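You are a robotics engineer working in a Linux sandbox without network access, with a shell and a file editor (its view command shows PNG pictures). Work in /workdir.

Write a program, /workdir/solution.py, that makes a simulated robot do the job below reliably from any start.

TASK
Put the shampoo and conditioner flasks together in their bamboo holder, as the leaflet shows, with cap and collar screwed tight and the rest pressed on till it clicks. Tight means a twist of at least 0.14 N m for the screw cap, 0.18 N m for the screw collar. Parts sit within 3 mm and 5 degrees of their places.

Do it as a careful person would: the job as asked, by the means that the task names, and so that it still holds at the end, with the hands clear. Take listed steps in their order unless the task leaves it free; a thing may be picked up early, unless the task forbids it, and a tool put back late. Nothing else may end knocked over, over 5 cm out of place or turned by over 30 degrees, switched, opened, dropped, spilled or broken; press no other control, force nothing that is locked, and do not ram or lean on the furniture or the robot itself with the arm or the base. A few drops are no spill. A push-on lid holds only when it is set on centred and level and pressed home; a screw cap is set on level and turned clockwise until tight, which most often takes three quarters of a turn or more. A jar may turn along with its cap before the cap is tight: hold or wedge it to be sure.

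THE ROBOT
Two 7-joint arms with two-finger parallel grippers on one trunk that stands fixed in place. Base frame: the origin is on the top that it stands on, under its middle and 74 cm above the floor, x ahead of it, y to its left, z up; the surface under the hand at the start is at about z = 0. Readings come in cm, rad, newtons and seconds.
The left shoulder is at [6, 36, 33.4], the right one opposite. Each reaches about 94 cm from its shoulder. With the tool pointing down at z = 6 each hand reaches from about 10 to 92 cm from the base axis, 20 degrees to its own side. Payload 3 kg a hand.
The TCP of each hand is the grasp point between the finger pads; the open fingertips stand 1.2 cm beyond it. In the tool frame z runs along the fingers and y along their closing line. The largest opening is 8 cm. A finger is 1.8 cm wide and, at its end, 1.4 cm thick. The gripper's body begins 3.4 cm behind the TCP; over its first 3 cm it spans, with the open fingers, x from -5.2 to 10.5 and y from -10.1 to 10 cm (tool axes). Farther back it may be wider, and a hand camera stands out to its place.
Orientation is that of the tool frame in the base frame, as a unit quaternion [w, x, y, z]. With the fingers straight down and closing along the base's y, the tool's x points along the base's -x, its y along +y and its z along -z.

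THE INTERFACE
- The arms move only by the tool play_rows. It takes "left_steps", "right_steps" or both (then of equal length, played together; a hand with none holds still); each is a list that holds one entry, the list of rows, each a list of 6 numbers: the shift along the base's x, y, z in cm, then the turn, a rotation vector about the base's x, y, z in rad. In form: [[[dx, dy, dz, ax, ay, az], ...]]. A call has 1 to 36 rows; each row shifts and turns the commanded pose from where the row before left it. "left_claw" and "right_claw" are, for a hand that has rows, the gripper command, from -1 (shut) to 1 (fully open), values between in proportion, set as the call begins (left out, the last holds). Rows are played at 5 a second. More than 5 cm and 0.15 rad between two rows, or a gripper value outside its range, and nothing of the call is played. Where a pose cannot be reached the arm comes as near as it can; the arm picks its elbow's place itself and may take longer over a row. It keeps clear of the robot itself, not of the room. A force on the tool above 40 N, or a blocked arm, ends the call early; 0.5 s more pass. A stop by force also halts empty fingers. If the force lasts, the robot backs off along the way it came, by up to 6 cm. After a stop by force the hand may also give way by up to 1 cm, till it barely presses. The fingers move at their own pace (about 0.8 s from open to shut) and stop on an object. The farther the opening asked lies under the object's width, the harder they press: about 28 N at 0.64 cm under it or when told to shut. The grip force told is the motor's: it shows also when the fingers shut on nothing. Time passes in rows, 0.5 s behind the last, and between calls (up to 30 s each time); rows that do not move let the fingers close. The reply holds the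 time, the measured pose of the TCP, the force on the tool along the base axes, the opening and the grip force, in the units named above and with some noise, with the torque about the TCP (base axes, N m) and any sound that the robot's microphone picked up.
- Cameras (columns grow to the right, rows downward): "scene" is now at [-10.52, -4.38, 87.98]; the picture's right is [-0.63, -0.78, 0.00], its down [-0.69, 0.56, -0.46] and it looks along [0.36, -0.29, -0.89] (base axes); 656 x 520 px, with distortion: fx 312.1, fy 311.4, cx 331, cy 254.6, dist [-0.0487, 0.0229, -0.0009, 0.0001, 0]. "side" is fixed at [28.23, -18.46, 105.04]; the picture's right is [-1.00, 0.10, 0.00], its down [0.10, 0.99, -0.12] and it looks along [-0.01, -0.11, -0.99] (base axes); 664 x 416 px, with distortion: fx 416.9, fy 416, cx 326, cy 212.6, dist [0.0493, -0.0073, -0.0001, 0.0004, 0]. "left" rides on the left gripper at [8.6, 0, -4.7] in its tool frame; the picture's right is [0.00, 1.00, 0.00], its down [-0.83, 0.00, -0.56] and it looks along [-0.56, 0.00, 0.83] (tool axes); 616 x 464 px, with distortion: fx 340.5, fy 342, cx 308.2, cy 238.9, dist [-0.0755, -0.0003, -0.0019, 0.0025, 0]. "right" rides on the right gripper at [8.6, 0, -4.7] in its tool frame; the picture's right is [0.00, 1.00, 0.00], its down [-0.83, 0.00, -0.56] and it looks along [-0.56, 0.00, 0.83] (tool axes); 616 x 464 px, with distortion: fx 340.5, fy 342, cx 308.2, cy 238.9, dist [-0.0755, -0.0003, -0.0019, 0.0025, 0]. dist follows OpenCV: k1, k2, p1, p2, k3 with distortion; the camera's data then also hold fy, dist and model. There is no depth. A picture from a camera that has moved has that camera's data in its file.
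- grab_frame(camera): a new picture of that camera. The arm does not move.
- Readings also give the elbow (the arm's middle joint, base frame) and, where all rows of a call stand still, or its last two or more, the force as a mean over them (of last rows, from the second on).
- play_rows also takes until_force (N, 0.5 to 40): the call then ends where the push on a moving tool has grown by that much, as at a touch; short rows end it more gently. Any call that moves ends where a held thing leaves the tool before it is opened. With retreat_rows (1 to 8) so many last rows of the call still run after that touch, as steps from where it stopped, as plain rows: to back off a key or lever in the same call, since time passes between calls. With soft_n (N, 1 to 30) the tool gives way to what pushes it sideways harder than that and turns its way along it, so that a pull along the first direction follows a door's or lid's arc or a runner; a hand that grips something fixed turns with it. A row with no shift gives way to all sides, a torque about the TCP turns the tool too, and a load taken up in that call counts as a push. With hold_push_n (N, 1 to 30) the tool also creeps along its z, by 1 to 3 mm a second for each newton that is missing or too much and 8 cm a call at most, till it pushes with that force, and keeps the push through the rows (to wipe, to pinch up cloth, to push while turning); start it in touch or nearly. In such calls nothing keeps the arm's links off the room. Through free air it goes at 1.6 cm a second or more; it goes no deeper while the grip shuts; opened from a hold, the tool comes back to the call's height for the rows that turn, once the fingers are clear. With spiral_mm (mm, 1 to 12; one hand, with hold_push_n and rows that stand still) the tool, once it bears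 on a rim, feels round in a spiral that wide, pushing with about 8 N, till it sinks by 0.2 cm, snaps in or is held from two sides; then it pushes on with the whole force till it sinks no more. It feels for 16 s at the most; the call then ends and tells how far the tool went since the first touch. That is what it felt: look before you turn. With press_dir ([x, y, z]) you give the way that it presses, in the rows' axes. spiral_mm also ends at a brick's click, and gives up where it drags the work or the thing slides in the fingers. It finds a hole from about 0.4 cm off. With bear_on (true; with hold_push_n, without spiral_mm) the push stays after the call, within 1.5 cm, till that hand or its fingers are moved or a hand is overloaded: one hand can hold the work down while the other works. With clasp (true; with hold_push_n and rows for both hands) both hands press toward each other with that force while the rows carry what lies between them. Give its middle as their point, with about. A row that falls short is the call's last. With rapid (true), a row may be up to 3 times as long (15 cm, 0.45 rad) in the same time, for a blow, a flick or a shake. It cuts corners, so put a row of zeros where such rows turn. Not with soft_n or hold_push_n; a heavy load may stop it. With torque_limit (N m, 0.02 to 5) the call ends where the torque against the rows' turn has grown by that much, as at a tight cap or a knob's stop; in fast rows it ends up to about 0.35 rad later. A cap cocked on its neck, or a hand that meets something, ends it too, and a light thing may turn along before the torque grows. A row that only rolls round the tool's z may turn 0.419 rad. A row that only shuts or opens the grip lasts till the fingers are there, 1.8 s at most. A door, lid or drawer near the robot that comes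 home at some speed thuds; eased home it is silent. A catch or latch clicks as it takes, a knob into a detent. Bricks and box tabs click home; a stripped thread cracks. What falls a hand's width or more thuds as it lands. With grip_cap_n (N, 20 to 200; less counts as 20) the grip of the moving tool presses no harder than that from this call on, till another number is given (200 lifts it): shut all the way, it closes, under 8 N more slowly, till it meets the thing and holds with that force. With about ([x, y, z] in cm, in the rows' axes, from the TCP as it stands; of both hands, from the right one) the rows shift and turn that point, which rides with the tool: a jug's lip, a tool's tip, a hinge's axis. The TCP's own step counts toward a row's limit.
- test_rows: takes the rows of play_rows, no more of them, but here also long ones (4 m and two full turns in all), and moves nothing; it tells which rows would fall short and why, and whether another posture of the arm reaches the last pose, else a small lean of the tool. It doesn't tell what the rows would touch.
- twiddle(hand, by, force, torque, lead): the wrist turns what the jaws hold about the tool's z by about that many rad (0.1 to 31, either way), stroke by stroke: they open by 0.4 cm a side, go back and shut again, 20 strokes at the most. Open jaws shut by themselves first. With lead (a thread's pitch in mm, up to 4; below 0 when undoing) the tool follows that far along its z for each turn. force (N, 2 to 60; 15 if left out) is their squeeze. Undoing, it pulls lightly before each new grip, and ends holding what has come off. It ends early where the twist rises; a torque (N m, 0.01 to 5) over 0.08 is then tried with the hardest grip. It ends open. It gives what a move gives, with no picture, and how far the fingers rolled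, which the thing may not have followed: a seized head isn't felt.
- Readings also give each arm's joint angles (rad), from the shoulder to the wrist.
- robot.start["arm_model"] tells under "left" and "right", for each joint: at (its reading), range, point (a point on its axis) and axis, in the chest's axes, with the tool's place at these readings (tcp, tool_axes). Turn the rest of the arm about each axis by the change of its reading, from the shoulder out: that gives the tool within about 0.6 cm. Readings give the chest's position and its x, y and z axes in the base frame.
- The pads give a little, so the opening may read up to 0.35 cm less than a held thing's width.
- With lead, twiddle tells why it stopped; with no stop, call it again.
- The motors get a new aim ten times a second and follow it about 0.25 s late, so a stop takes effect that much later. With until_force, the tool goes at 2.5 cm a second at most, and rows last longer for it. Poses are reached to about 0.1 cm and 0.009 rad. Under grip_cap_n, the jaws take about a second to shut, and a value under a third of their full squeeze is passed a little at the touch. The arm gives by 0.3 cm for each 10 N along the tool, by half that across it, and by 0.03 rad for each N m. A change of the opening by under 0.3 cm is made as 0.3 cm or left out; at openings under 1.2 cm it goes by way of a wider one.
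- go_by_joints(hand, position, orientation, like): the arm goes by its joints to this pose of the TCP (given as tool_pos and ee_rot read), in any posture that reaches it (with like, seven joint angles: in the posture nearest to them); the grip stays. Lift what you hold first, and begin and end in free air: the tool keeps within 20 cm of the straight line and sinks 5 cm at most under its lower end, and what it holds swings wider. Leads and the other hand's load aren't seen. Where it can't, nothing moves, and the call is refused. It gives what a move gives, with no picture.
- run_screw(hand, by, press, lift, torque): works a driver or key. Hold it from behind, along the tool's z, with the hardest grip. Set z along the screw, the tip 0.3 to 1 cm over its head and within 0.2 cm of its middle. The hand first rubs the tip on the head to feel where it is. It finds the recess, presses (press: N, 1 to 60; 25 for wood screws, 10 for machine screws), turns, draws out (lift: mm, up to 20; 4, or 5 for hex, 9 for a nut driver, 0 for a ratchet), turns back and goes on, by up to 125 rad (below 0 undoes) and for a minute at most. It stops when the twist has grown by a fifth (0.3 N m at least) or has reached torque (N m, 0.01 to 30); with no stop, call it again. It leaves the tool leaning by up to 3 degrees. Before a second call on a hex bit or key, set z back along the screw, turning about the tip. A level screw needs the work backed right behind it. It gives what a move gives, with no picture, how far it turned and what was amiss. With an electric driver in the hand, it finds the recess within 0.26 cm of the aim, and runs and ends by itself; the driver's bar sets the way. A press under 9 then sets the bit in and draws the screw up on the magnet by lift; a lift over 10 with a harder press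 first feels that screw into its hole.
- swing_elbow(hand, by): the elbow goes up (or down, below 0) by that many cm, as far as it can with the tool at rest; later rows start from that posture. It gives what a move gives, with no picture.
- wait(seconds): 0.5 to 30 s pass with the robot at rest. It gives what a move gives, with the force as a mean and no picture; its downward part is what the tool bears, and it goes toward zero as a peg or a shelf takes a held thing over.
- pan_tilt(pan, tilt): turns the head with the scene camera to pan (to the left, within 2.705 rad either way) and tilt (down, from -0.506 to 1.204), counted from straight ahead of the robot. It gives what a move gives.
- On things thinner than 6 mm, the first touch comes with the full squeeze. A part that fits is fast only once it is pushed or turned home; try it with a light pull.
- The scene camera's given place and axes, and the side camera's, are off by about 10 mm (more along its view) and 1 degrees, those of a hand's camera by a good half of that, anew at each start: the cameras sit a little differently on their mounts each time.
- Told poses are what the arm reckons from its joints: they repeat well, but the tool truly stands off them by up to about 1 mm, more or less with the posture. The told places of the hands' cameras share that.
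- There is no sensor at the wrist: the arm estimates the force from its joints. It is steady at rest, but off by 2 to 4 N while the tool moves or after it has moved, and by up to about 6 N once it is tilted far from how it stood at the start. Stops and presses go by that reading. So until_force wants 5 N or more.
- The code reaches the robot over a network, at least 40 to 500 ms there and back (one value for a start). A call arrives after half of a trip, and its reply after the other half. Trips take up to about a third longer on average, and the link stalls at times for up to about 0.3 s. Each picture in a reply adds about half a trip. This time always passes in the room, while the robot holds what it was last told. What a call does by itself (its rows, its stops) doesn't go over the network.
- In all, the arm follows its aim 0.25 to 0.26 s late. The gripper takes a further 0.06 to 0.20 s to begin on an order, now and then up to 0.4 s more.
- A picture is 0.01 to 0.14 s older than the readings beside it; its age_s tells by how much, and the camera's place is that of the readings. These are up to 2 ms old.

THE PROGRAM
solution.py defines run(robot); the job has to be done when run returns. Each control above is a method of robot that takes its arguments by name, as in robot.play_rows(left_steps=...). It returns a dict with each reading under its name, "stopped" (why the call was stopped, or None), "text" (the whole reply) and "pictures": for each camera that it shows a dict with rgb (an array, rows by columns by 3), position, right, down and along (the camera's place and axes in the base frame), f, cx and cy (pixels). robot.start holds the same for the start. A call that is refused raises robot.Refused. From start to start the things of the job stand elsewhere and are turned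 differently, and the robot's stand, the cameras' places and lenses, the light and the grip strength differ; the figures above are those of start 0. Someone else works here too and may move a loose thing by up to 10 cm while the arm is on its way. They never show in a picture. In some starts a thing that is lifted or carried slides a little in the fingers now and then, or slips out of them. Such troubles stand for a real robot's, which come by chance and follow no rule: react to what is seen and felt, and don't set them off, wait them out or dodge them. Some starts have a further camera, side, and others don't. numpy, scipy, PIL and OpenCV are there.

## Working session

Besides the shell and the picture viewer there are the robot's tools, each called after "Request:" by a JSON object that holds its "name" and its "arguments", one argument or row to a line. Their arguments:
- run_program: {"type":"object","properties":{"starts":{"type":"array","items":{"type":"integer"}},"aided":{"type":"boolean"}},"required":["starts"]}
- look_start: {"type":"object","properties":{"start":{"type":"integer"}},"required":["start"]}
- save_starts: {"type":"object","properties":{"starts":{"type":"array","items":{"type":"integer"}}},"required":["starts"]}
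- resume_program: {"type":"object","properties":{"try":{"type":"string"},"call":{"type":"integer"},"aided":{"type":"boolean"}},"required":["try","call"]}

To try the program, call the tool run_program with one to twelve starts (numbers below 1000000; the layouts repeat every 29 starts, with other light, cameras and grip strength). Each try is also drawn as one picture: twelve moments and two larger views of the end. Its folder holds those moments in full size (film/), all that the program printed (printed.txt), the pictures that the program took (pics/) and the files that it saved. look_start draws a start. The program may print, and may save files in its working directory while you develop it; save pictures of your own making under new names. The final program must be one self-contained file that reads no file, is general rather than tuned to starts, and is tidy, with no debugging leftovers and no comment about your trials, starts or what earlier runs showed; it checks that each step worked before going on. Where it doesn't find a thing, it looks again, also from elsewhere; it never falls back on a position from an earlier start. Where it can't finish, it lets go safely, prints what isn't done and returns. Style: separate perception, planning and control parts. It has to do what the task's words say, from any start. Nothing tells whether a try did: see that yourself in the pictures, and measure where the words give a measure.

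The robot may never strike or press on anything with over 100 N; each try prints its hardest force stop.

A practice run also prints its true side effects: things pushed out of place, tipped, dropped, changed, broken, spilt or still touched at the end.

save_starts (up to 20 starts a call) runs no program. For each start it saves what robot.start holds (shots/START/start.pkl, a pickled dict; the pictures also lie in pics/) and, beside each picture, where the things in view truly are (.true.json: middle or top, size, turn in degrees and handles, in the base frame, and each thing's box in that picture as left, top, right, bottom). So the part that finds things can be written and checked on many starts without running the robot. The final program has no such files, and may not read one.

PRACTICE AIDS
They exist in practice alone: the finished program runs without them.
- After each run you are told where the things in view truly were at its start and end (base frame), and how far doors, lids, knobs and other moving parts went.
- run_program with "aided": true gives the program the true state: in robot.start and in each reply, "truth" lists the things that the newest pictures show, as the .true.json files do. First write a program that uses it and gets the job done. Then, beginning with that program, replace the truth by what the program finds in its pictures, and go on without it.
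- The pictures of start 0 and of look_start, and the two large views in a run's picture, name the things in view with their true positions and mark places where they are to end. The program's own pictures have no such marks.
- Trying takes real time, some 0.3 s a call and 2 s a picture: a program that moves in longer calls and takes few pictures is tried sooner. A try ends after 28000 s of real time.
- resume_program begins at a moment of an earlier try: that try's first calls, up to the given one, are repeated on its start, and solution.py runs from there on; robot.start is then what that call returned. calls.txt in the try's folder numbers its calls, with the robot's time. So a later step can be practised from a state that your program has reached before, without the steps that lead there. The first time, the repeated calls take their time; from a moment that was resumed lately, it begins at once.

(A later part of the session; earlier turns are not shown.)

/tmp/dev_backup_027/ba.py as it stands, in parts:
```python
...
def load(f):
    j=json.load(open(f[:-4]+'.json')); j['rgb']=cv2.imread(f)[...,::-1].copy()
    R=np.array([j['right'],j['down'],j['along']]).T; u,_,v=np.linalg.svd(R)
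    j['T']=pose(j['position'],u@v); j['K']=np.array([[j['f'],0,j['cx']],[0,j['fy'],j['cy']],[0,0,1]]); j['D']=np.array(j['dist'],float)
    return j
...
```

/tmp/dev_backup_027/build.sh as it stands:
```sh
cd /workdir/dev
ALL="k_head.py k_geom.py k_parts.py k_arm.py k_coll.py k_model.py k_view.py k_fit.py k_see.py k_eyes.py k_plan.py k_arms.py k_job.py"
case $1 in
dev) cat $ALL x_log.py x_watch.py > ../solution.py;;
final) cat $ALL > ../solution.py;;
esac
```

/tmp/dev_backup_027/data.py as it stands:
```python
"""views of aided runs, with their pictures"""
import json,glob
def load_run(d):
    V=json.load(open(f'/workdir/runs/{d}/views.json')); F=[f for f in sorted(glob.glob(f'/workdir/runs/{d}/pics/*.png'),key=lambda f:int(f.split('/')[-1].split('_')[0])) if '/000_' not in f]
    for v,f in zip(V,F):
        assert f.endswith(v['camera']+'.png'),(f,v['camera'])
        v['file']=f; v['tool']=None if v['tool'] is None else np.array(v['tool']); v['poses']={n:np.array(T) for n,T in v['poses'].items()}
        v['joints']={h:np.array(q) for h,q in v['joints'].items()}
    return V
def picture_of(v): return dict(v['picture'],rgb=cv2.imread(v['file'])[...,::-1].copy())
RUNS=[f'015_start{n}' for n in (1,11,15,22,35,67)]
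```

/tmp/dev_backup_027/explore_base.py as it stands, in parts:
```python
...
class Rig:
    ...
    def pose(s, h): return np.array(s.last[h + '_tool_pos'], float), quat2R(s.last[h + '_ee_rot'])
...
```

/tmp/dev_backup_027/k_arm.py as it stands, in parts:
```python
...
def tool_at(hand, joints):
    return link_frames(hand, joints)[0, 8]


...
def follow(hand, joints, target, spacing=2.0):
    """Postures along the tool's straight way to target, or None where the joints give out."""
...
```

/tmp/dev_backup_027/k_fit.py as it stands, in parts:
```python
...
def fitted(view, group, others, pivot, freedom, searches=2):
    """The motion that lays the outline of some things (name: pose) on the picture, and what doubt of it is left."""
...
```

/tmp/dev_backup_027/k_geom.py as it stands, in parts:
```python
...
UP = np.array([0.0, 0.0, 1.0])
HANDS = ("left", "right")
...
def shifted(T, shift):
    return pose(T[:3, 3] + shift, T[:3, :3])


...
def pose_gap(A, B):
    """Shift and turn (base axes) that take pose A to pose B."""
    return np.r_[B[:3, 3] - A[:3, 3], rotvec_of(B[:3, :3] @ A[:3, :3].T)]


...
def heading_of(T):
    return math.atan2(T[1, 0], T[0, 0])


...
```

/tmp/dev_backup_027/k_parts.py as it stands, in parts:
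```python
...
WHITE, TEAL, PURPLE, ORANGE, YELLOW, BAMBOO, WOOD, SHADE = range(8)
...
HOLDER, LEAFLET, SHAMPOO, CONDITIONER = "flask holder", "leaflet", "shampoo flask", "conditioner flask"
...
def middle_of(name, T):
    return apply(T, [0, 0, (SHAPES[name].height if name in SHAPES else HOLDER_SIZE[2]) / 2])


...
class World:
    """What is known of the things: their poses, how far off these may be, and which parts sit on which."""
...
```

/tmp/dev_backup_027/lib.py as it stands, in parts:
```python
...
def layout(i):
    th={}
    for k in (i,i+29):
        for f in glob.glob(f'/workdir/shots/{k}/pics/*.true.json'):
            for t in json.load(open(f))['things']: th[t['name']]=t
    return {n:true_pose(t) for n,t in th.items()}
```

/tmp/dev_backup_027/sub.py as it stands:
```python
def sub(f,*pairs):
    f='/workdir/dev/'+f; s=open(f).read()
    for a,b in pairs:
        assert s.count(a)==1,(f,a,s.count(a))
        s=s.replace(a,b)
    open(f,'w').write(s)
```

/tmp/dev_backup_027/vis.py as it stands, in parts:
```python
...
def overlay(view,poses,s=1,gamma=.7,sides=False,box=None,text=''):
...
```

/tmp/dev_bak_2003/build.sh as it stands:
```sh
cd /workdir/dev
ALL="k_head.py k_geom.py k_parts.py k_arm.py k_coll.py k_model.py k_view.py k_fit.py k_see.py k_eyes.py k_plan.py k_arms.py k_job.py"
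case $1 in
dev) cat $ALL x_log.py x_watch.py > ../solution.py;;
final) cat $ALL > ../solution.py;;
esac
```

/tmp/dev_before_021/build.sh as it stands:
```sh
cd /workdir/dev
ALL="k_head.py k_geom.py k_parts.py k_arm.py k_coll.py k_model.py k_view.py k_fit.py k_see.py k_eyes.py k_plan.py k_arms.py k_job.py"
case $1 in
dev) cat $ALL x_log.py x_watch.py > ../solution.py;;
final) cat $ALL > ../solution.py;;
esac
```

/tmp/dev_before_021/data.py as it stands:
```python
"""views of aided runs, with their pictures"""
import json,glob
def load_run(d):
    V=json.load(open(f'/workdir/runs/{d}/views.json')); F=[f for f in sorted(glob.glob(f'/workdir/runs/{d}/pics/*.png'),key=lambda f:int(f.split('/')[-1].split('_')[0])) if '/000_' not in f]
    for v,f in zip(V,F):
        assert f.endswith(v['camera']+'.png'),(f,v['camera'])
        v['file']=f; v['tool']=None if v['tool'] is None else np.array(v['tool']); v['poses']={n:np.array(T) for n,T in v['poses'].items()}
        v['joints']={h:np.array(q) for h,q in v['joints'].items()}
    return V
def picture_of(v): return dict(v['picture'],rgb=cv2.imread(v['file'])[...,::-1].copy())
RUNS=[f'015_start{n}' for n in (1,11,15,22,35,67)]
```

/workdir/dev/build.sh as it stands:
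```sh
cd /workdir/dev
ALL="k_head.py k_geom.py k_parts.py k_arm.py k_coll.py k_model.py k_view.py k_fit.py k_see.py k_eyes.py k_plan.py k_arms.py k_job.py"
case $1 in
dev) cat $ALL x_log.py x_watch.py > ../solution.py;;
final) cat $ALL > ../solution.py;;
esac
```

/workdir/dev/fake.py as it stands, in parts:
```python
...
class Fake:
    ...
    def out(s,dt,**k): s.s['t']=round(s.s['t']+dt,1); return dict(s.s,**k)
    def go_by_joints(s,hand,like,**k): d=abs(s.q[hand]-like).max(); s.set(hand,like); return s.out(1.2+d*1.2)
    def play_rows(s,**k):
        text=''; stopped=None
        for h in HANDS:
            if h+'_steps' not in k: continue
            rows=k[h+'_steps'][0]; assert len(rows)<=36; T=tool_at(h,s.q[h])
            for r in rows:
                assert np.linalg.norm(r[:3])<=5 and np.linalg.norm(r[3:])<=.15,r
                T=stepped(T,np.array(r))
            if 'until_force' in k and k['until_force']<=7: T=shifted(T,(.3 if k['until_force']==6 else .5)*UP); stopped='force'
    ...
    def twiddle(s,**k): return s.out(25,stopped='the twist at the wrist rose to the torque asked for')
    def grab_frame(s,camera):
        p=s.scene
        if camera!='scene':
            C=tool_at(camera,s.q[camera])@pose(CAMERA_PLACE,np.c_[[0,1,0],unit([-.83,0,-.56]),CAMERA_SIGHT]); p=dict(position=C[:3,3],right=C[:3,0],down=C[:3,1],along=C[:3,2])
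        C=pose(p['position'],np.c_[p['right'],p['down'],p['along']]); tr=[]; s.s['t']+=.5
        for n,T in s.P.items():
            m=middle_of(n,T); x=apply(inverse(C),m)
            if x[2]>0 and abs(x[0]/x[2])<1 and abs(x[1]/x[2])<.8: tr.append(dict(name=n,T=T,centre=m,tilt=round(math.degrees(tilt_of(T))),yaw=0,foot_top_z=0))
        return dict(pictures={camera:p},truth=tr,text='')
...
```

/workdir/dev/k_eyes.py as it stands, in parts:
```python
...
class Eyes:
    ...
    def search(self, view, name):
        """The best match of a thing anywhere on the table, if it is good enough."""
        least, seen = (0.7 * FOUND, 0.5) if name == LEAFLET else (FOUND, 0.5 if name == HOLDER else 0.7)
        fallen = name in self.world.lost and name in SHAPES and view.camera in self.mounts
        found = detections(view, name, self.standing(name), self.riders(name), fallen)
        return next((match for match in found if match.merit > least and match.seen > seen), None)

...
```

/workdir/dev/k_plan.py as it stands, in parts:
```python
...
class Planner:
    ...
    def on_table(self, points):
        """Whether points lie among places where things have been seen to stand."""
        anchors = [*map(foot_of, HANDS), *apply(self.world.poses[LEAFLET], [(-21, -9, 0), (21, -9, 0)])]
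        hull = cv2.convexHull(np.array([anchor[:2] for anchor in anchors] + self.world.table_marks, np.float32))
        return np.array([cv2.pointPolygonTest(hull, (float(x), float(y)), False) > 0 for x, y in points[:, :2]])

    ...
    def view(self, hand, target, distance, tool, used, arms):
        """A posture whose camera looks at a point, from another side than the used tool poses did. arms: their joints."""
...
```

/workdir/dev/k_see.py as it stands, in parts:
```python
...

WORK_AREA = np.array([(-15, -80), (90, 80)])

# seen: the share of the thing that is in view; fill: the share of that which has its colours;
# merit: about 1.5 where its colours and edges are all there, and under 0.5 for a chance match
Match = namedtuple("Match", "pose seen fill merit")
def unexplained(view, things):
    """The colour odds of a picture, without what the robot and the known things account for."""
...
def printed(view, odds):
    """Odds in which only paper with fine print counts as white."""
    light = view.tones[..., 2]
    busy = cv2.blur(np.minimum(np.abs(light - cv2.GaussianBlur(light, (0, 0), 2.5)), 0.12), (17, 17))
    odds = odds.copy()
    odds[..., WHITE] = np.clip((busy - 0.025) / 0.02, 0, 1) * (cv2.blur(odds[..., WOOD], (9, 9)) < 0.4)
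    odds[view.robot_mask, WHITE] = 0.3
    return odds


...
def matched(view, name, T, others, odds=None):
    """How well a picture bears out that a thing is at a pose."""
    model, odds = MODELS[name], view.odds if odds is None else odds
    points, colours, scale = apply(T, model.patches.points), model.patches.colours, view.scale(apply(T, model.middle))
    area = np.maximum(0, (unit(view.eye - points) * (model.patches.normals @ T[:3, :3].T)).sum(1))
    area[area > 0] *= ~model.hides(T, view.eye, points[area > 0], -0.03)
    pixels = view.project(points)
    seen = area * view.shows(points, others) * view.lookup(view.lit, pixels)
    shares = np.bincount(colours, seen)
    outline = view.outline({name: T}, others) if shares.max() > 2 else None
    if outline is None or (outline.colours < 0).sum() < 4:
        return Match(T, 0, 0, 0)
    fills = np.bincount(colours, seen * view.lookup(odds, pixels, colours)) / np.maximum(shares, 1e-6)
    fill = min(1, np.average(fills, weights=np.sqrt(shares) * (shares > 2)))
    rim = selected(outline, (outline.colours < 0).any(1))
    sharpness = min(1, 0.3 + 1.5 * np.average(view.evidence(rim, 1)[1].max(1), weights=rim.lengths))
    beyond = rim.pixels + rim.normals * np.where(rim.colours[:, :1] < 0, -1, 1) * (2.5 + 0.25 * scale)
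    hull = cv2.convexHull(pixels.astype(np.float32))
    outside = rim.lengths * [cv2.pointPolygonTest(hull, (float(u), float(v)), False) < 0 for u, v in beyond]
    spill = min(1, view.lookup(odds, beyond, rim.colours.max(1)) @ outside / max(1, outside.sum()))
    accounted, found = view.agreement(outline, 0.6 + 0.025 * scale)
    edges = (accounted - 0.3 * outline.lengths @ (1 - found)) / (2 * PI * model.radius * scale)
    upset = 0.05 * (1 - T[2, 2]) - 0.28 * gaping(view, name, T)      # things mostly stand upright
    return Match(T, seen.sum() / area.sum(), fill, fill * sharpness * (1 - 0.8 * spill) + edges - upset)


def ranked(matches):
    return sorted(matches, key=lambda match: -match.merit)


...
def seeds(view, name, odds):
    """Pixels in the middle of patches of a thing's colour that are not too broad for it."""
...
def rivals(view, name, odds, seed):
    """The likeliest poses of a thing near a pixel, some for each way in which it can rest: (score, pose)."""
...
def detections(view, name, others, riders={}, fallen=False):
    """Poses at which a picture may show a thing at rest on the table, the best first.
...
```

View /workdir/runs/029_start207/film.png

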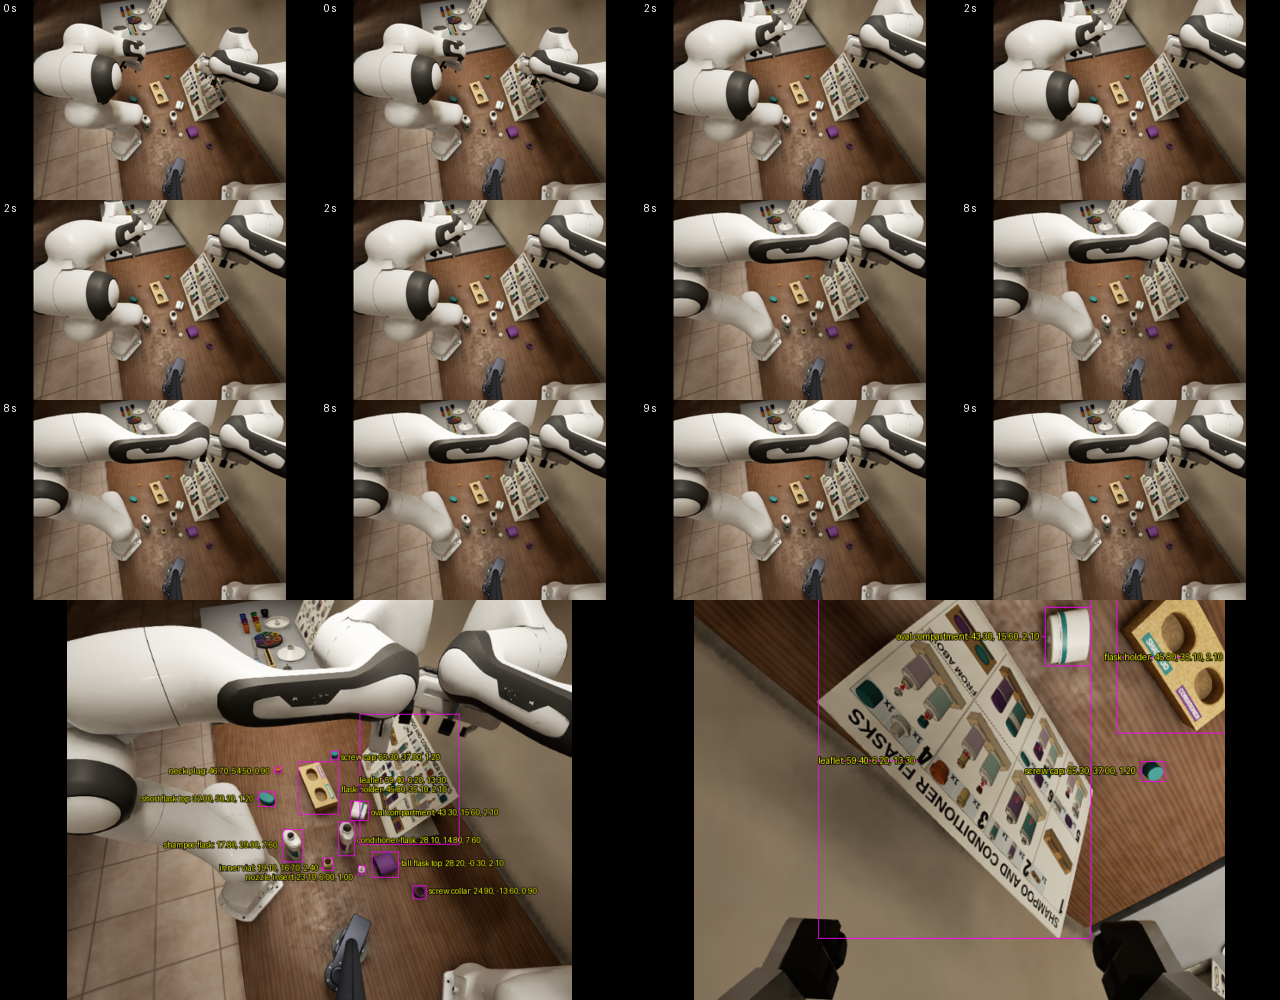

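Request:
{"name": "save_starts", "arguments": {
  "starts": [207]
}}

```text
shots/207: start.pkl, pics/000_scene.true.json, pics/000_right.true.json, pics/000_left.true.json, pics/000_side.true.json
```

```bash
cd /workdir && cat > /tmp/l207.py <<'E'
exec(open('/workdir/dev/vis.py').read())
from PIL import Image
s=pickle.load(open('/workdir/shots/207/start.pkl','rb')); d='/workdir/runs/029_start207/pics/002_scene'
p=json.load(open(d+'.json')); p['rgb']=np.array(Image.open(d+'.png').convert('RGB'))
q={h:follow(h,s[h+'_joint angles'],shifted(tool_at(h,s[h+'_joint angles']),12*UP))[-1] for h in HANDS}
W=World(); E=Eyes(W); v=E.view('scene',p,q,None,None)
F=detections(v,LEAFLET,{})
for m in F: print(m.pose[:3,3],round(math.degrees(heading_of(m.pose))),np.round([m.merit,m.seen,m.fill],2))
odds=printed(v,unexplained(v,{})); T=layout(4)[LEAFLET]
m=matched(v,LEAFLET,T,{},odds); print('true',np.round([m.merit,m.seen,m.fill],2))
T2=fitted(v,{LEAFLET:T},{},middle_of(LEAFLET,T),on_table(2.7,.15))[0]@T; m=matched(v,LEAFLET,T2,{},odds); print('true fitted',T2[:3,3],round(math.degrees(heading_of(T2))),np.round([m.merit,m.seen,m.fill],2))
for sd in seeds(v,LEAFLET,odds): print(sd,[(round(float(a),2),b[:2,3].round().tolist(),round(math.degrees(heading_of(b)))) for a,b in rivals(v,LEAFLET,odds,sd)])
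im=overlay(v,{LEAFLET:F[0].pose}); o=cv2.cvtColor((odds[...,WHITE]*255).astype(np.uint8),cv2.COLOR_GRAY2BGR)
cv2.imwrite('/tmp/m.png',np.hstack([im,o]))
E
python3 /tmp/l207.py
```

```text
[68.515 14.643 -0.   ] -9 [0.89 0.99 1.  ]
[60.591  7.278  0.   ] -141 [0.78 1.   0.98]
[60.595  7.279  0.   ] -141 [0.78 1.   0.98]
[40.849 34.54  -0.   ] 77 [0 0 0]
true [0.49 1.   0.98]
true fitted [60.59   7.278  0.   ] -141 [0.78 1.   0.98]
[442 195] [(0.76, [61.0, 4.0], -135), (0.69, [68.0, 11.0], -15), (0.66, [60.0, 8.0], -105), (0.64, [53.0, -2.0], -165)]
[478 243] [(0.87, [60.0, 4.0], -150), (0.74, [49.0, 13.0], 45)]
[331 254] [(0.46, [39.0, 33.0], 45), (0.41, [53.0, 16.0], -60), (0.39, [56.0, 14.0], -165), (0.39, [56.0, 19.0], -30)]
[652 473] [(0.5, [17.0, -50.0], 60)]
[409 348] [(0.49, [48.0, -4.0], 165), (0.48, [47.0, 5.0], -15), (0.48, [43.0, 8.0], 30), (0.47, [51.0, -3.0], -120)]
[260 260] [(0.62, [41.0, 33.0], 75)]
[238 141] [(0.31, [69.0, 75.0], 120), (0.27, [76.0, 77.0], 180), (0.26, [57.0, 86.0], 90), (0.25, [70.0, 62.0], 150)]
[608 412] [(0.34, [24.0, -43.0], 60), (0.25, [20.0, -53.0], 120), (0.23, [25.0, -49.0], -45)]
[288 133] [(0.32, [106.0, 69.0], -45), (0.31, [73.0, 65.0], 135), (0.3, [105.0, 78.0], 180), (0.3, [113.0, 70.0], 0)]
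[333 125] [(0.41, [111.0, 50.0], 30), (0.37, [110.0, 79.0], 165), (0.33, [113.0, 66.0], -45), (0.32, [111.0, 52.0], -135)]
[562 345] [(0.38, [42.0, -26.0], 30), (0.34, [49.0, -12.0], -105), (0.32, [53.0, -10.0], -75), (0.31, [49.0, -13.0], 135)]
[406 264] [(0.81, [62.0, 6.0], -150), (0.67, [65.0, 4.0], -120)]
```

View /tmp/m.png

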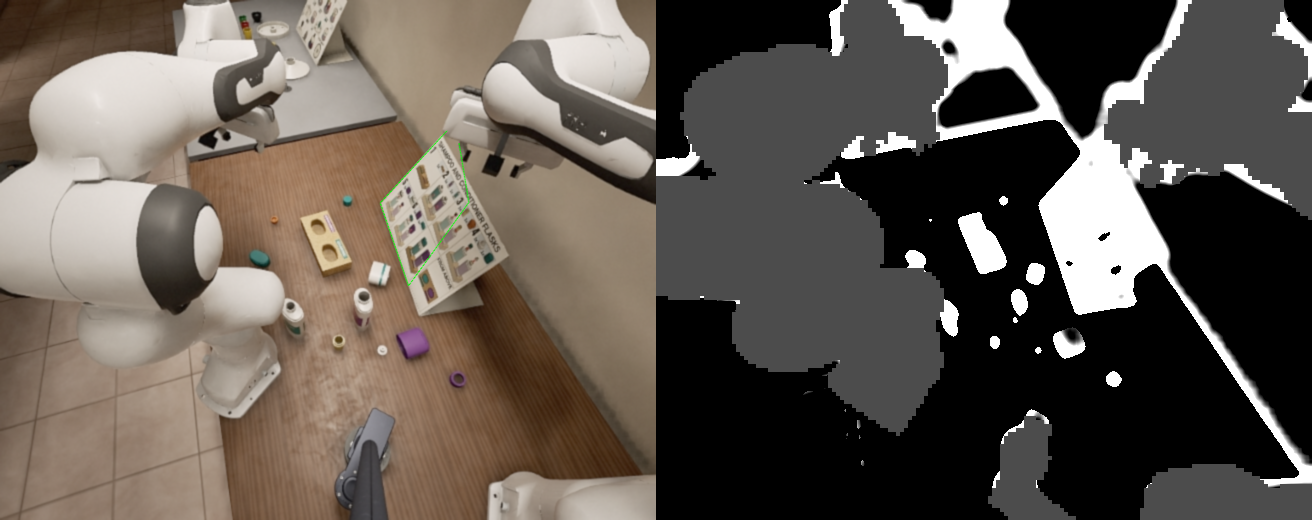

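```bash
cd /workdir && cat > dev/t_leaf.py <<'E'
exec(open('/workdir/dev/vis.py').read())
from PIL import Image
import multiprocessing as mp, re
def cases():
    out=[]; seen=set()
    for f in sorted(glob.glob('/workdir/runs/*/pics/002_scene.png')):
        n=int(re.search(r'start(\d+)',f)[1])
        if n in seen or int(f.split('/')[3][:3])<10: continue
        seen.add(n); out.append((n,f))
    return out+[(int(f.split('/')[-2]),None) for f in sorted(glob.glob('/workdir/shots/*/start.pkl'))]
def view_of(n,f):
    if f is None:
        s=pickle.load(open(f'/workdir/shots/{n}/start.pkl','rb')); p=s['pictures']['scene']; q={h:np.array(s[h+'_joint angles']) for h in HANDS}
    else:
        p=json.load(open(f[:-4]+'.json')); p['rgb']=np.array(Image.open(f).convert('RGB')); c=f.split('/pics')[0]+'/calls.json'
        if os.path.exists(c): r=json.load(open(c))[1][2]; q={h:np.array(r[h+'_joint angles']) for h in HANDS}
        else:
            k=n if os.path.exists(f'/workdir/shots/{n}/start.pkl') else None
            if k is None: return None
            s=pickle.load(open(f'/workdir/shots/{k}/start.pkl','rb')); q={h:follow(h,s[h+'_joint angles'],shifted(tool_at(h,s[h+'_joint angles']),12*UP))[-1] for h in HANDS}
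    return Eyes(World()).view('scene',p,q,None,None)
_m=matched
def one(c):
    global matched
    v=view_of(*c)
    if v is None: return None
    T=layout(c[0]%29)[LEAFLET]; L=[]
    def matched(*a): L.append(_m(*a)); return L[-1]
    F=detections(v,LEAFLET,{})
    good=lambda m:np.linalg.norm(pose_gap(m.pose,T)[:3])<5 and np.linalg.norm(pose_gap(m.pose,T)[3:])<.14
    ok=[m for m in L if m.seen>.5]
    return (c[0],c[1] is None,round(float(max([m.merit for m in ok if good(m)],default=-1)),2),round(float(max([m.merit for m in ok if not good(m)],default=-1)),2)),[(m.pose,good(m),m.merit,m.seen) for m in L]
if __name__=='__main__':
    C=cases()
    with mp.Pool(2) as p: R=p.map(one,C,4)
    pickle.dump([(c,r[1]) for c,r in zip(C,R) if r],open('/tmp/leaf.pkl','wb')); R=[r[0] for r in R if r]
    for raised in (False,True):
        S=[r for r in R if r[1]==raised]; a=np.array([r[2:] for r in S])
        print('shots' if raised else 'runs',len(S),'true pct',np.percentile(a[:,0],[0,5,50]),'false pct',np.percentile(a[:,1],[50,95,100])); print('  worst',sorted(S,key=lambda r:r[2]-r[3])[:8])
E
time python3 dev/t_leaf.py
```

```text
runs 81 true pct [0.72 0.8  0.95] false pct [0.5  0.85 0.89]
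  worst [(207, False, 0.78, 0.89), (146, False, 0.97, 0.85), (142, False, 0.8, 0.66), (151, False, 0.83, 0.69), (181, False, 1.03, 0.86), (185, False, 0.77, 0.6), (153, False, 0.86, 0.68), (4, False, 1.03, 0.85)]
shots 32 true pct [0.74 0.81 0.97] false pct [0.455 0.919 0.94 ]
  worst [(207, True, 0.89, 0.94), (10, True, 0.81, 0.7), (1, True, 1.06, 0.93), (4, True, 1.04, 0.91), (9, True, 0.74, 0.54), (30, True, 0.84, 0.62), (13, True, 1.08, 0.86), (7, True, 0.81, 0.57)]
real	0m37.894s
user	1m12.656s
sys	0m0.757s
```

```bash
cd /workdir && cat > /tmp/l2.py <<'E'
exec(open('/workdir/dev/t_leaf.py').read().split("_m=matched")[0])
src=open('/workdir/dev/k_see.py').read(); src=src[src.index('def matched'):src.index('def ranked')]
M={}
for g in (0,6,10,14):
    ns=dict(globals()); exec(src.replace('(2.5 + 0.25 * scale)',f'(2.5 + {g} + 0.25 * scale)'),ns); M[g]=ns['matched']
def one(e):
    c,L=e; v=view_of(*c); odds=printed(v,unexplained(v,{})); out=[]
    for g,f in M.items():
        S=[(f(v,LEAFLET,T,{},odds).merit,good) for T,good,_,seen in L if seen>.5]
        out.append((max([m for m,k in S if k],default=-1),max([m for m,k in S if not k],default=-1)))
    return c[0],out
if __name__=='__main__':
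    D=pickle.load(open('/tmp/leaf.pkl','rb'))
    with mp.Pool(2) as p: R=p.map(one,D,4)
    a=np.array([r[1] for r in R])
    for i,g in enumerate(M): print(g,'true',np.percentile(a[:,i,0],[0,5,50]),'false',np.percentile(a[:,i,1],[50,95,100]),'margin',np.sort(a[:,i,0]-a[:,i,1])[:6],[R[k][0] for k in np.argsort(a[:,i,0]-a[:,i,1])[:6]])
E
time python3 /tmp/l2.py
```

```text
0 true [0.72  0.801 0.953] false [0.501 0.858 0.938] margin [-0.109 -0.049  0.116  0.117  0.129  0.132] [207, 207, 10, 146, 4, 1]
6 true [0.804 0.851 1.073] false [0.528 0.89  1.004] margin [-0.096 -0.     0.141  0.143  0.146  0.161] [207, 207, 1, 146, 142, 185]
10 true [0.853 0.999 1.218] false [0.542 0.892 0.996] margin [0.056 0.062 0.19  0.192 0.199 0.201] [207, 207, 10, 30, 146, 1]
14 true [1.001 1.05  1.237] false [0.546 0.886 0.971] margin [0.082 0.092 0.219 0.22  0.274 0.274] [207, 207, 30, 146, 7, 1]
real	0m24.738s
user	0m46.524s
sys	0m1.026s
```

```bash
cd /workdir && cat > /tmp/l3.py <<'E'
exec(open('/workdir/dev/t_leaf.py').read().split("_m=matched")[0])
src=open('/workdir/dev/k_see.py').read(); src=src[src.index('def matched'):src.index('def ranked')]
src=src.replace('(2.5 + 0.25 * scale)','(2.5 + G + 0.25 * scale)').replace("    return Match(T, seen.sum()","    return fill,sharpness,spill,edges,cv2.contourArea(hull),area.mean(),0\n    return Match(T, seen.sum()")
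ns=dict(globals()); exec(src,ns)
def one(e):
    c,L=e; v=view_of(*c); odds=printed(v,unexplained(v,{})); out=[]
    for T,good,_,seen in L:
        if seen>.5:
            ns['G']=14; a=ns['matched'](v,LEAFLET,T,{},odds); ns['G']=20; b=ns['matched'](v,LEAFLET,T,{},odds)
            out.append((good,*a[:6],b[2],math.degrees(heading_of(T))))
    return c[0],np.array(out,float)
if __name__=='__main__':
    D=pickle.load(open('/tmp/leaf.pkl','rb'))
    with mp.Pool(2) as p: R=p.map(one,D,4)
    pickle.dump(R,open('/tmp/l3.pkl','wb'))
    A=np.vstack([r[1] for r in R]); m=A[:,1]*A[:,2]*(1-.8*A[:,3])+A[:,4]
    print('good fill sharp spill edges area facing spill20 heading')
    print('true\n',np.percentile(A[(A[:,0]==1)&(m>.95)],[0,5,50,95,100],axis=0).round(2))
    B=A[A[:,0]==0]; print(B[np.argsort(-m[A[:,0]==0])[:14]].round(2))
E
python3 /tmp/l3.py
```

```text
good fill sharp spill edges area facing spill20 heading
true
 [[    1.       0.94     0.83     0.01     0.12  5700.55     0.32     0.03  -146.91]
 [    1.       0.97     0.99     0.04     0.17  7228.87     0.33     0.05  -142.42]
 [    1.       0.99     1.       0.1      0.33 10567.36     0.37     0.1    -45.5 ]
 [    1.       1.       1.       0.18     0.51 14384.15     0.4      0.18   -35.77]
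 [    1.       1.       1.       0.21     0.62 14546.89     0.41     0.22   -31.95]]
[[    0.       1.       1.       0.38     0.27  4951.06     0.23     0.38  -169.07]
 [    0.       0.98     1.       0.37     0.28  6622.07     0.24     0.43    -8.22]
 [    0.       0.98     0.99     0.38     0.28  6555.98     0.23     0.43    -7.68]
 [    0.       0.99     1.       0.39     0.26  4019.09     0.23     0.39  -173.21]
 [    0.       1.       1.       0.46     0.29  6670.42     0.24     0.46    -8.65]
 [    0.       0.98     0.99     0.39     0.25  3960.83     0.23     0.43  -173.99]
 [    0.       0.98     0.99     0.39     0.25  3958.81     0.23     0.43  -174.02]
 [    0.       0.95     0.93     0.33     0.24  5256.44     0.23     0.34    -8.78]
 [    0.       0.94     0.81     0.05     0.14 14563.63     0.37     0.07   -39.  ]
 [    0.       1.       1.       0.42     0.21  6794.17     0.24     0.45   -13.91]
 [    0.       0.98     1.       0.38     0.18  5324.41     0.23     0.37  -175.54]
 [    0.       0.92     0.83     0.06     0.12  6851.58     0.34     0.04   -39.28]
 [    0.       1.       0.98     0.48     0.24  5263.31     0.23     0.49    -8.84]
 [    0.       1.       0.97     0.48     0.24  5310.22     0.24     0.49    -9.36]]
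```

```bash
cd /workdir/dev && python3 - <<'E'
from sub import sub
sub('k_see.py',
('''WORK_AREA = np.array([(-15, -80), (90, 80)])
''','''WORK_AREA = np.array([(-15, -80), (90, 80)])
PRINT_BLUR = 17     # pixels over which fine print is averaged
'''),
("0.12), (17, 17))","0.12), (PRINT_BLUR, PRINT_BLUR))"),
('''    beyond = rim.pixels + rim.normals * np.where(rim.colours[:, :1] < 0, -1, 1) * (2.5 + 0.25 * scale)
''','''    fringe, strictness = (PRINT_BLUR, 1.6) if name == LEAFLET else (2.5, 0.8)   # an outline must not cut through print
    beyond = rim.pixels + rim.normals * np.where(rim.colours[:, :1] < 0, -1, 1) * (fringe + 0.25 * scale)
'''),
("(1 - 0.8 * spill)","(1 - strictness * spill)"))
E
grep -n "matched(\|LEAFLET" k_eyes.py k_job.py | cut -c1-150
```

```text
k_eyes.py:62:        least, seen = (0.7 * FOUND, 0.5) if name == LEAFLET else (FOUND, 0.5 if name == HOLDER else 0.7)
k_eyes.py:86:            if matched(self.first_views[name], name, self.world.poses[name], self.standing(name)).seen < 0.45:
k_eyes.py:95:        matches = {part: matched(view, part, things[part], {other: X for other, X in things.items() if other != part})
k_eyes.py:130:        T, doubt = self.world.poses[LEAFLET], self.world.doubts[LEAFLET]
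k_eyes.py:132:            motion, left = fitted(view, {LEAFLET: T}, self.standing(LEAFLET), T[:3, 3], on_table(doubt, doubt / 80))
k_eyes.py:133:            outline = view.outline({LEAFLET: motion @ T}, self.standing(LEAFLET))
k_eyes.py:135:                self.world.put(LEAFLET, motion @ T, 0.5)
k_eyes.py:136:                self.world.unsure.discard(LEAFLET)
k_job.py:101:            if self.eyes.discover(self.see("scene"), [LEAFLET]):
```

Request:
{"name": "save_starts", "arguments": {
  "starts": [2904,2933,2962,2991,2901,2930,2910,2939,2913,2907,2909,2926,2906,2908,2911,2900,2902,2903,2905,2912]
}}

```text
shots/2904: start.pkl, pics/000_scene.true.json, pics/000_right.true.json, pics/000_left.true.json, pics/000_side.true.json
shots/2933: start.pkl, pics/000_scene.true.json, pics/000_right.true.json, pics/000_left.true.json, pics/000_side.true.json
shots/2962: start.pkl, pics/000_scene.true.json, pics/000_right.true.json, pics/000_left.true.json, pics/000_side.true.json
shots/2991: start.pkl, pics/000_scene.true.json, pics/000_right.true.json, pics/000_left.true.json, pics/000_side.true.json
shots/2901: start.pkl, pics/000_scene.true.json, pics/000_right.true.json, pics/000_left.true.json, pics/000_side.true.json
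shots/2930: start.pkl, pics/000_scene.true.json, pics/000_right.true.json, pics/000_left.true.json, pics/000_side.true.json
shots/2910: start.pkl, pics/000_scene.true.json, pics/000_right.true.json, pics/000_left.true.json, pics/000_side.true.json
shots/2939: start.pkl, pics/000_scene.true.json, pics/000_right.true.json, pics/000_left.true.json, pics/000_side.true.json
shots/2913: start.pkl, pics/000_scene.true.json, pics/000_right.true.json, pics/000_left.true.json, pics/000_side.true.json
shots/2907: start.pkl, pics/000_scene.true.json, pics/000_right.true.json, pics/000_left.true.json, pics/000_side.true.json
shots/2909: start.pkl, pics/000_scene.true.json, pics/000_right.true.json, pics/000_left.true.json, pics/000_side.true.json
shots/2926: start.pkl, pics/000_scene.true.json, pics/000_right.true.json, pics/000_left.true.json, pics/000_side.true.json
shots/2906: start.pkl, pics/000_scene.true.json, pics/000_right.true.json, pics/000_left.true.json, pics/000_side.true.json
start 2908: the simulator could not run this start; take another
shots/2911: start.pkl, pics/000_scene.true.json, pics/000_right.true.json, pics/000_left.true.json, pics/000_side.true.json
shots/2900: start.pkl, pics/000_scene.true.json, pics/000_right.true.json, pics/000_left.true.json, pics/000_side.true.json
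start 2902: the simulator could not run this start; take another
shots/2903: start.pkl, pics/000_scene.true.json, pics/000_right.true.json, pics/000_left.true.json, pics/000_side.true.json
shots/2905: start.pkl, pics/000_scene.true.json, pics/000_right.true.json, pics/000_left.true.json, pics/000_side.true.json
shots/2912: start.pkl, pics/000_scene.true.json, pics/000_right.true.json, pics/000_left.true.json, pics/000_side.true.json
```

Request:
{"name": "save_starts", "arguments": {
  "starts": [2914,2915,2916,2917,2918,2919,2920,2921,2922,2923,2924,2925,2927,2928,3020,3049,2959,2968,2942,2936]
}}

```text
shots/2914: start.pkl, pics/000_scene.true.json, pics/000_right.true.json, pics/000_left.true.json, pics/000_side.true.json
shots/2915: start.pkl, pics/000_scene.true.json, pics/000_right.true.json, pics/000_left.true.json, pics/000_side.true.json
shots/2916: start.pkl, pics/000_scene.true.json, pics/000_right.true.json, pics/000_left.true.json, pics/000_side.true.json
shots/2917: start.pkl, pics/000_scene.true.json, pics/000_right.true.json, pics/000_left.true.json, pics/000_side.true.json
shots/2918: start.pkl, pics/000_scene.true.json, pics/000_right.true.json, pics/000_left.true.json, pics/000_side.true.json
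shots/2919: start.pkl, pics/000_scene.true.json, pics/000_right.true.json, pics/000_left.true.json, pics/000_side.true.json
shots/2920: start.pkl, pics/000_scene.true.json, pics/000_right.true.json, pics/000_left.true.json, pics/000_side.true.json
shots/2921: start.pkl, pics/000_scene.true.json, pics/000_right.true.json, pics/000_left.true.json, pics/000_side.true.json
shots/2922: start.pkl, pics/000_scene.true.json, pics/000_right.true.json, pics/000_left.true.json, pics/000_side.true.json
shots/2923: start.pkl, pics/000_scene.true.json, pics/000_right.true.json, pics/000_left.true.json, pics/000_side.true.json
shots/2924: start.pkl, pics/000_scene.true.json, pics/000_right.true.json, pics/000_left.true.json, pics/000_side.true.json
shots/2925: start.pkl, pics/000_scene.true.json, pics/000_right.true.json, pics/000_left.true.json, pics/000_side.true.json
shots/2927: start.pkl, pics/000_scene.true.json, pics/000_right.true.json, pics/000_left.true.json, pics/000_side.true.json
shots/2928: start.pkl, pics/000_scene.true.json, pics/000_right.true.json, pics/000_left.true.json, pics/000_side.true.json
shots/3020: start.pkl, pics/000_scene.true.json, pics/000_right.true.json, pics/000_left.true.json, pics/000_side.true.json
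shots/3049: start.pkl, pics/000_scene.true.json, pics/000_right.true.json, pics/000_left.true.json, pics/000_side.true.json
shots/2959: start.pkl, pics/000_scene.true.json, pics/000_right.true.json, pics/000_left.true.json, pics/000_side.true.json
shots/2968: start.pkl, pics/000_scene.true.json, pics/000_right.true.json, pics/000_left.true.json, pics/000_side.true.json
shots/2942: start.pkl, pics/000_scene.true.json, pics/000_right.true.json, pics/000_left.true.json, pics/000_side.true.json
shots/2936: start.pkl, pics/000_scene.true.json, pics/000_right.true.json, pics/000_left.true.json, pics/000_side.true.json
```

```bash
cd /workdir && time python3 dev/t_leaf.py
```

```text
runs 81 true pct [0.86 0.94 1.18] false pct [0.35 0.64 0.86]
  worst [(207, False, 0.86, 0.56), (146, False, 0.91, 0.57), (11, False, 1.27, 0.86), (151, False, 1.13, 0.68), (1, False, 1.12, 0.63), (175, False, 0.96, 0.44), (181, False, 1.22, 0.69), (67, False, 1.2, 0.64)]
shots 70 true pct [0.9   0.925 1.12 ] false pct [0.41  0.755 0.84 ]
  worst [(2930, True, 1.01, 0.84), (30, True, 1.0, 0.82), (3049, True, 0.9, 0.71), (7, True, 0.96, 0.71), (19, True, 1.01, 0.75), (207, True, 0.93, 0.66), (2936, True, 0.9, 0.6), (2942, True, 1.09, 0.78)]
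real	0m50.389s
user	1m34.173s
sys	0m2.041s
```

```bash
cd /workdir && cat > /tmp/l4.py <<'E'
exec(open('/workdir/dev/vis.py').read())
D=pickle.load(open('/tmp/leaf.pkl','rb')); M=[]; Er=[]
LY={k:layout(k)[LEAFLET] for k in range(29)}
for c,L in D:
    T=LY[c[0]%29]; L=[l for l in L if l[3]>.5]; best=max(L,key=lambda l:l[2]); g=pose_gap(best[0],T)
    far=max([l[2] for l in L if np.linalg.norm(pose_gap(l[0],T)[3:])>.3],default=-1)
    M.append((round(best[2]-far,2),c[0],round(far,2))); Er.append((np.linalg.norm(g[:3]),math.degrees(abs(g[5]))))
print(sorted(M)[:6]); print(np.percentile(Er,[50,90,100],axis=0))
E
python3 /tmp/l4.py | sed 's/np.float64//g'; grep -n "190" /dev/null; tail -n +1 runs/029_start190/printed.txt | cut -c1-120; awk '{print}' runs/029_start190/calls.txt | sed -n '395,470p' | tr '\n' ';' | sed 's/play_rows/P/g; s/go_by_joints/G/g; s/grab_frame/PIC/g'
```

```text
[((0.19), 3049, (0.71)), ((0.27), 207, (0.66)), ((0.29), 2936, (0.6)), ((0.3), 207, (0.56)), ((0.34), 146, (0.57)), ((0.4), 1, (0.61))]
[[1.572 0.557]
 [2.822 1.368]
 [4.159 2.415]]
tall flask top: things have moved about the tall flask top
short flask top: the left hand fell short (stopped in row 9 (left hand): the force on the tool changed by as much as was
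short flask top: things have moved about the short flask top
short flask top: the short flask top slipped in the fingers
Both flasks are put together in their holder.
395 754.6 s P;396 756.0 s P;397 757.0 s P;398 758.2 s P;399 761.9 s P;400 763.0 s G;401 763.7 s P;402 763.8 s PIC;403 765.1 s P;404 766.8 s P;405 767.7 s P;406 769.1 s P;407 769.2 s PIC;408 775.1 s G;409 776.9 s G;410 779.9 s G;411 782.0 s G;412 783.2 s P;413 785.3 s G;414 788.0 s G;415 788.0 s PIC;416 790.1 s P;417 792.5 s P;418 792.6 s PIC;419 793.8 s P;420 794.8 s P;421 796.2 s P;422 797.0 s P;423 798.2 s P;424 801.0 s P;425 802.8 s P;426 804.5 s P;427 805.7 s G;428 805.7 s PIC;429 807.0 s P;430 809.0 s P;431 810.0 s P;432 811.9 s P;433 812.0 s PIC;434 817.6 s P;435 819.2 s G;436 819.2 s PIC;437 821.6 s P;438 823.9 s P;439 824.0 s PIC;440 825.3 s P;441 826.9 s P;442 827.7 s P;443 828.9 s P;444 831.6 s P;445 833.8 s P;446 835.2 s P;447 835.3 s PIC;448 836.6 s P;449 838.6 s P;450 839.6 s P;451 840.8 s P;452 840.8 s PIC;453 848.4 s P;454 851.2 s G;455 851.3 s PIC;456 853.3 s P;457 855.7 s P;458 855.8 s PIC;459 858.0 s P;460 859.5 s P;461 860.3 s P;462 861.5 s P;463 864.2 s P;464 866.2 s P;465 867.8 s P;466 867.8 s PIC;467 869.2 s P;468 871.0 s P;469 872.4 s P;470 873.8 s P;
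```

View /workdir/runs/029_start190/film.png

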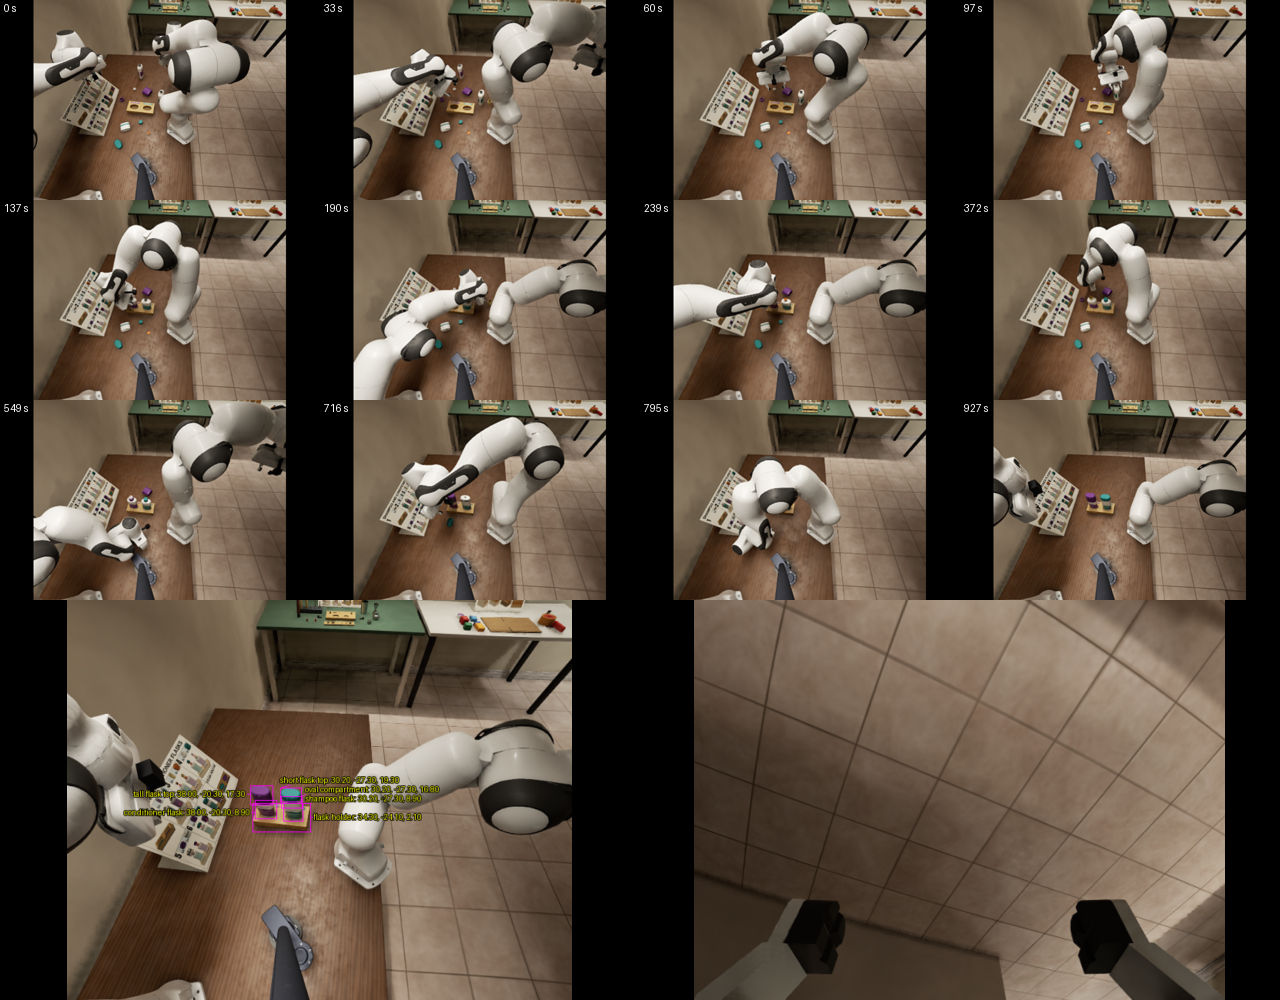

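```bash
cd /workdir && bash dev/build.sh final && python3 -c "import solution" && diff /tmp/solution_029.py solution.py; cp solution.py /tmp/solution_030.py; md5sum solution.py
```

```text
1169a1170
> PRINT_BLUR = 17     # pixels over which fine print is averaged
1198c1199
<     busy = cv2.blur(np.minimum(np.abs(light - cv2.GaussianBlur(light, (0, 0), 2.5)), 0.12), (17, 17))
---
>     busy = cv2.blur(np.minimum(np.abs(light - cv2.GaussianBlur(light, (0, 0), 2.5)), 0.12), (PRINT_BLUR, PRINT_BLUR))
1233c1234,1235
<     beyond = rim.pixels + rim.normals * np.where(rim.colours[:, :1] < 0, -1, 1) * (2.5 + 0.25 * scale)
---
>     fringe, strictness = (PRINT_BLUR, 1.6) if name == LEAFLET else (2.5, 0.8)   # an outline must not cut through print
>     beyond = rim.pixels + rim.normals * np.where(rim.colours[:, :1] < 0, -1, 1) * (fringe + 0.25 * scale)
1240c1242
<     return Match(T, seen.sum() / area.sum(), fill, fill * sharpness * (1 - 0.8 * spill) + edges - upset)
---
>     return Match(T, seen.sum() / area.sum(), fill, fill * sharpness * (1 - strictness * spill) + edges - upset)
d806cf59b6bb1dfcec6c0c56b638da63  solution.py
```

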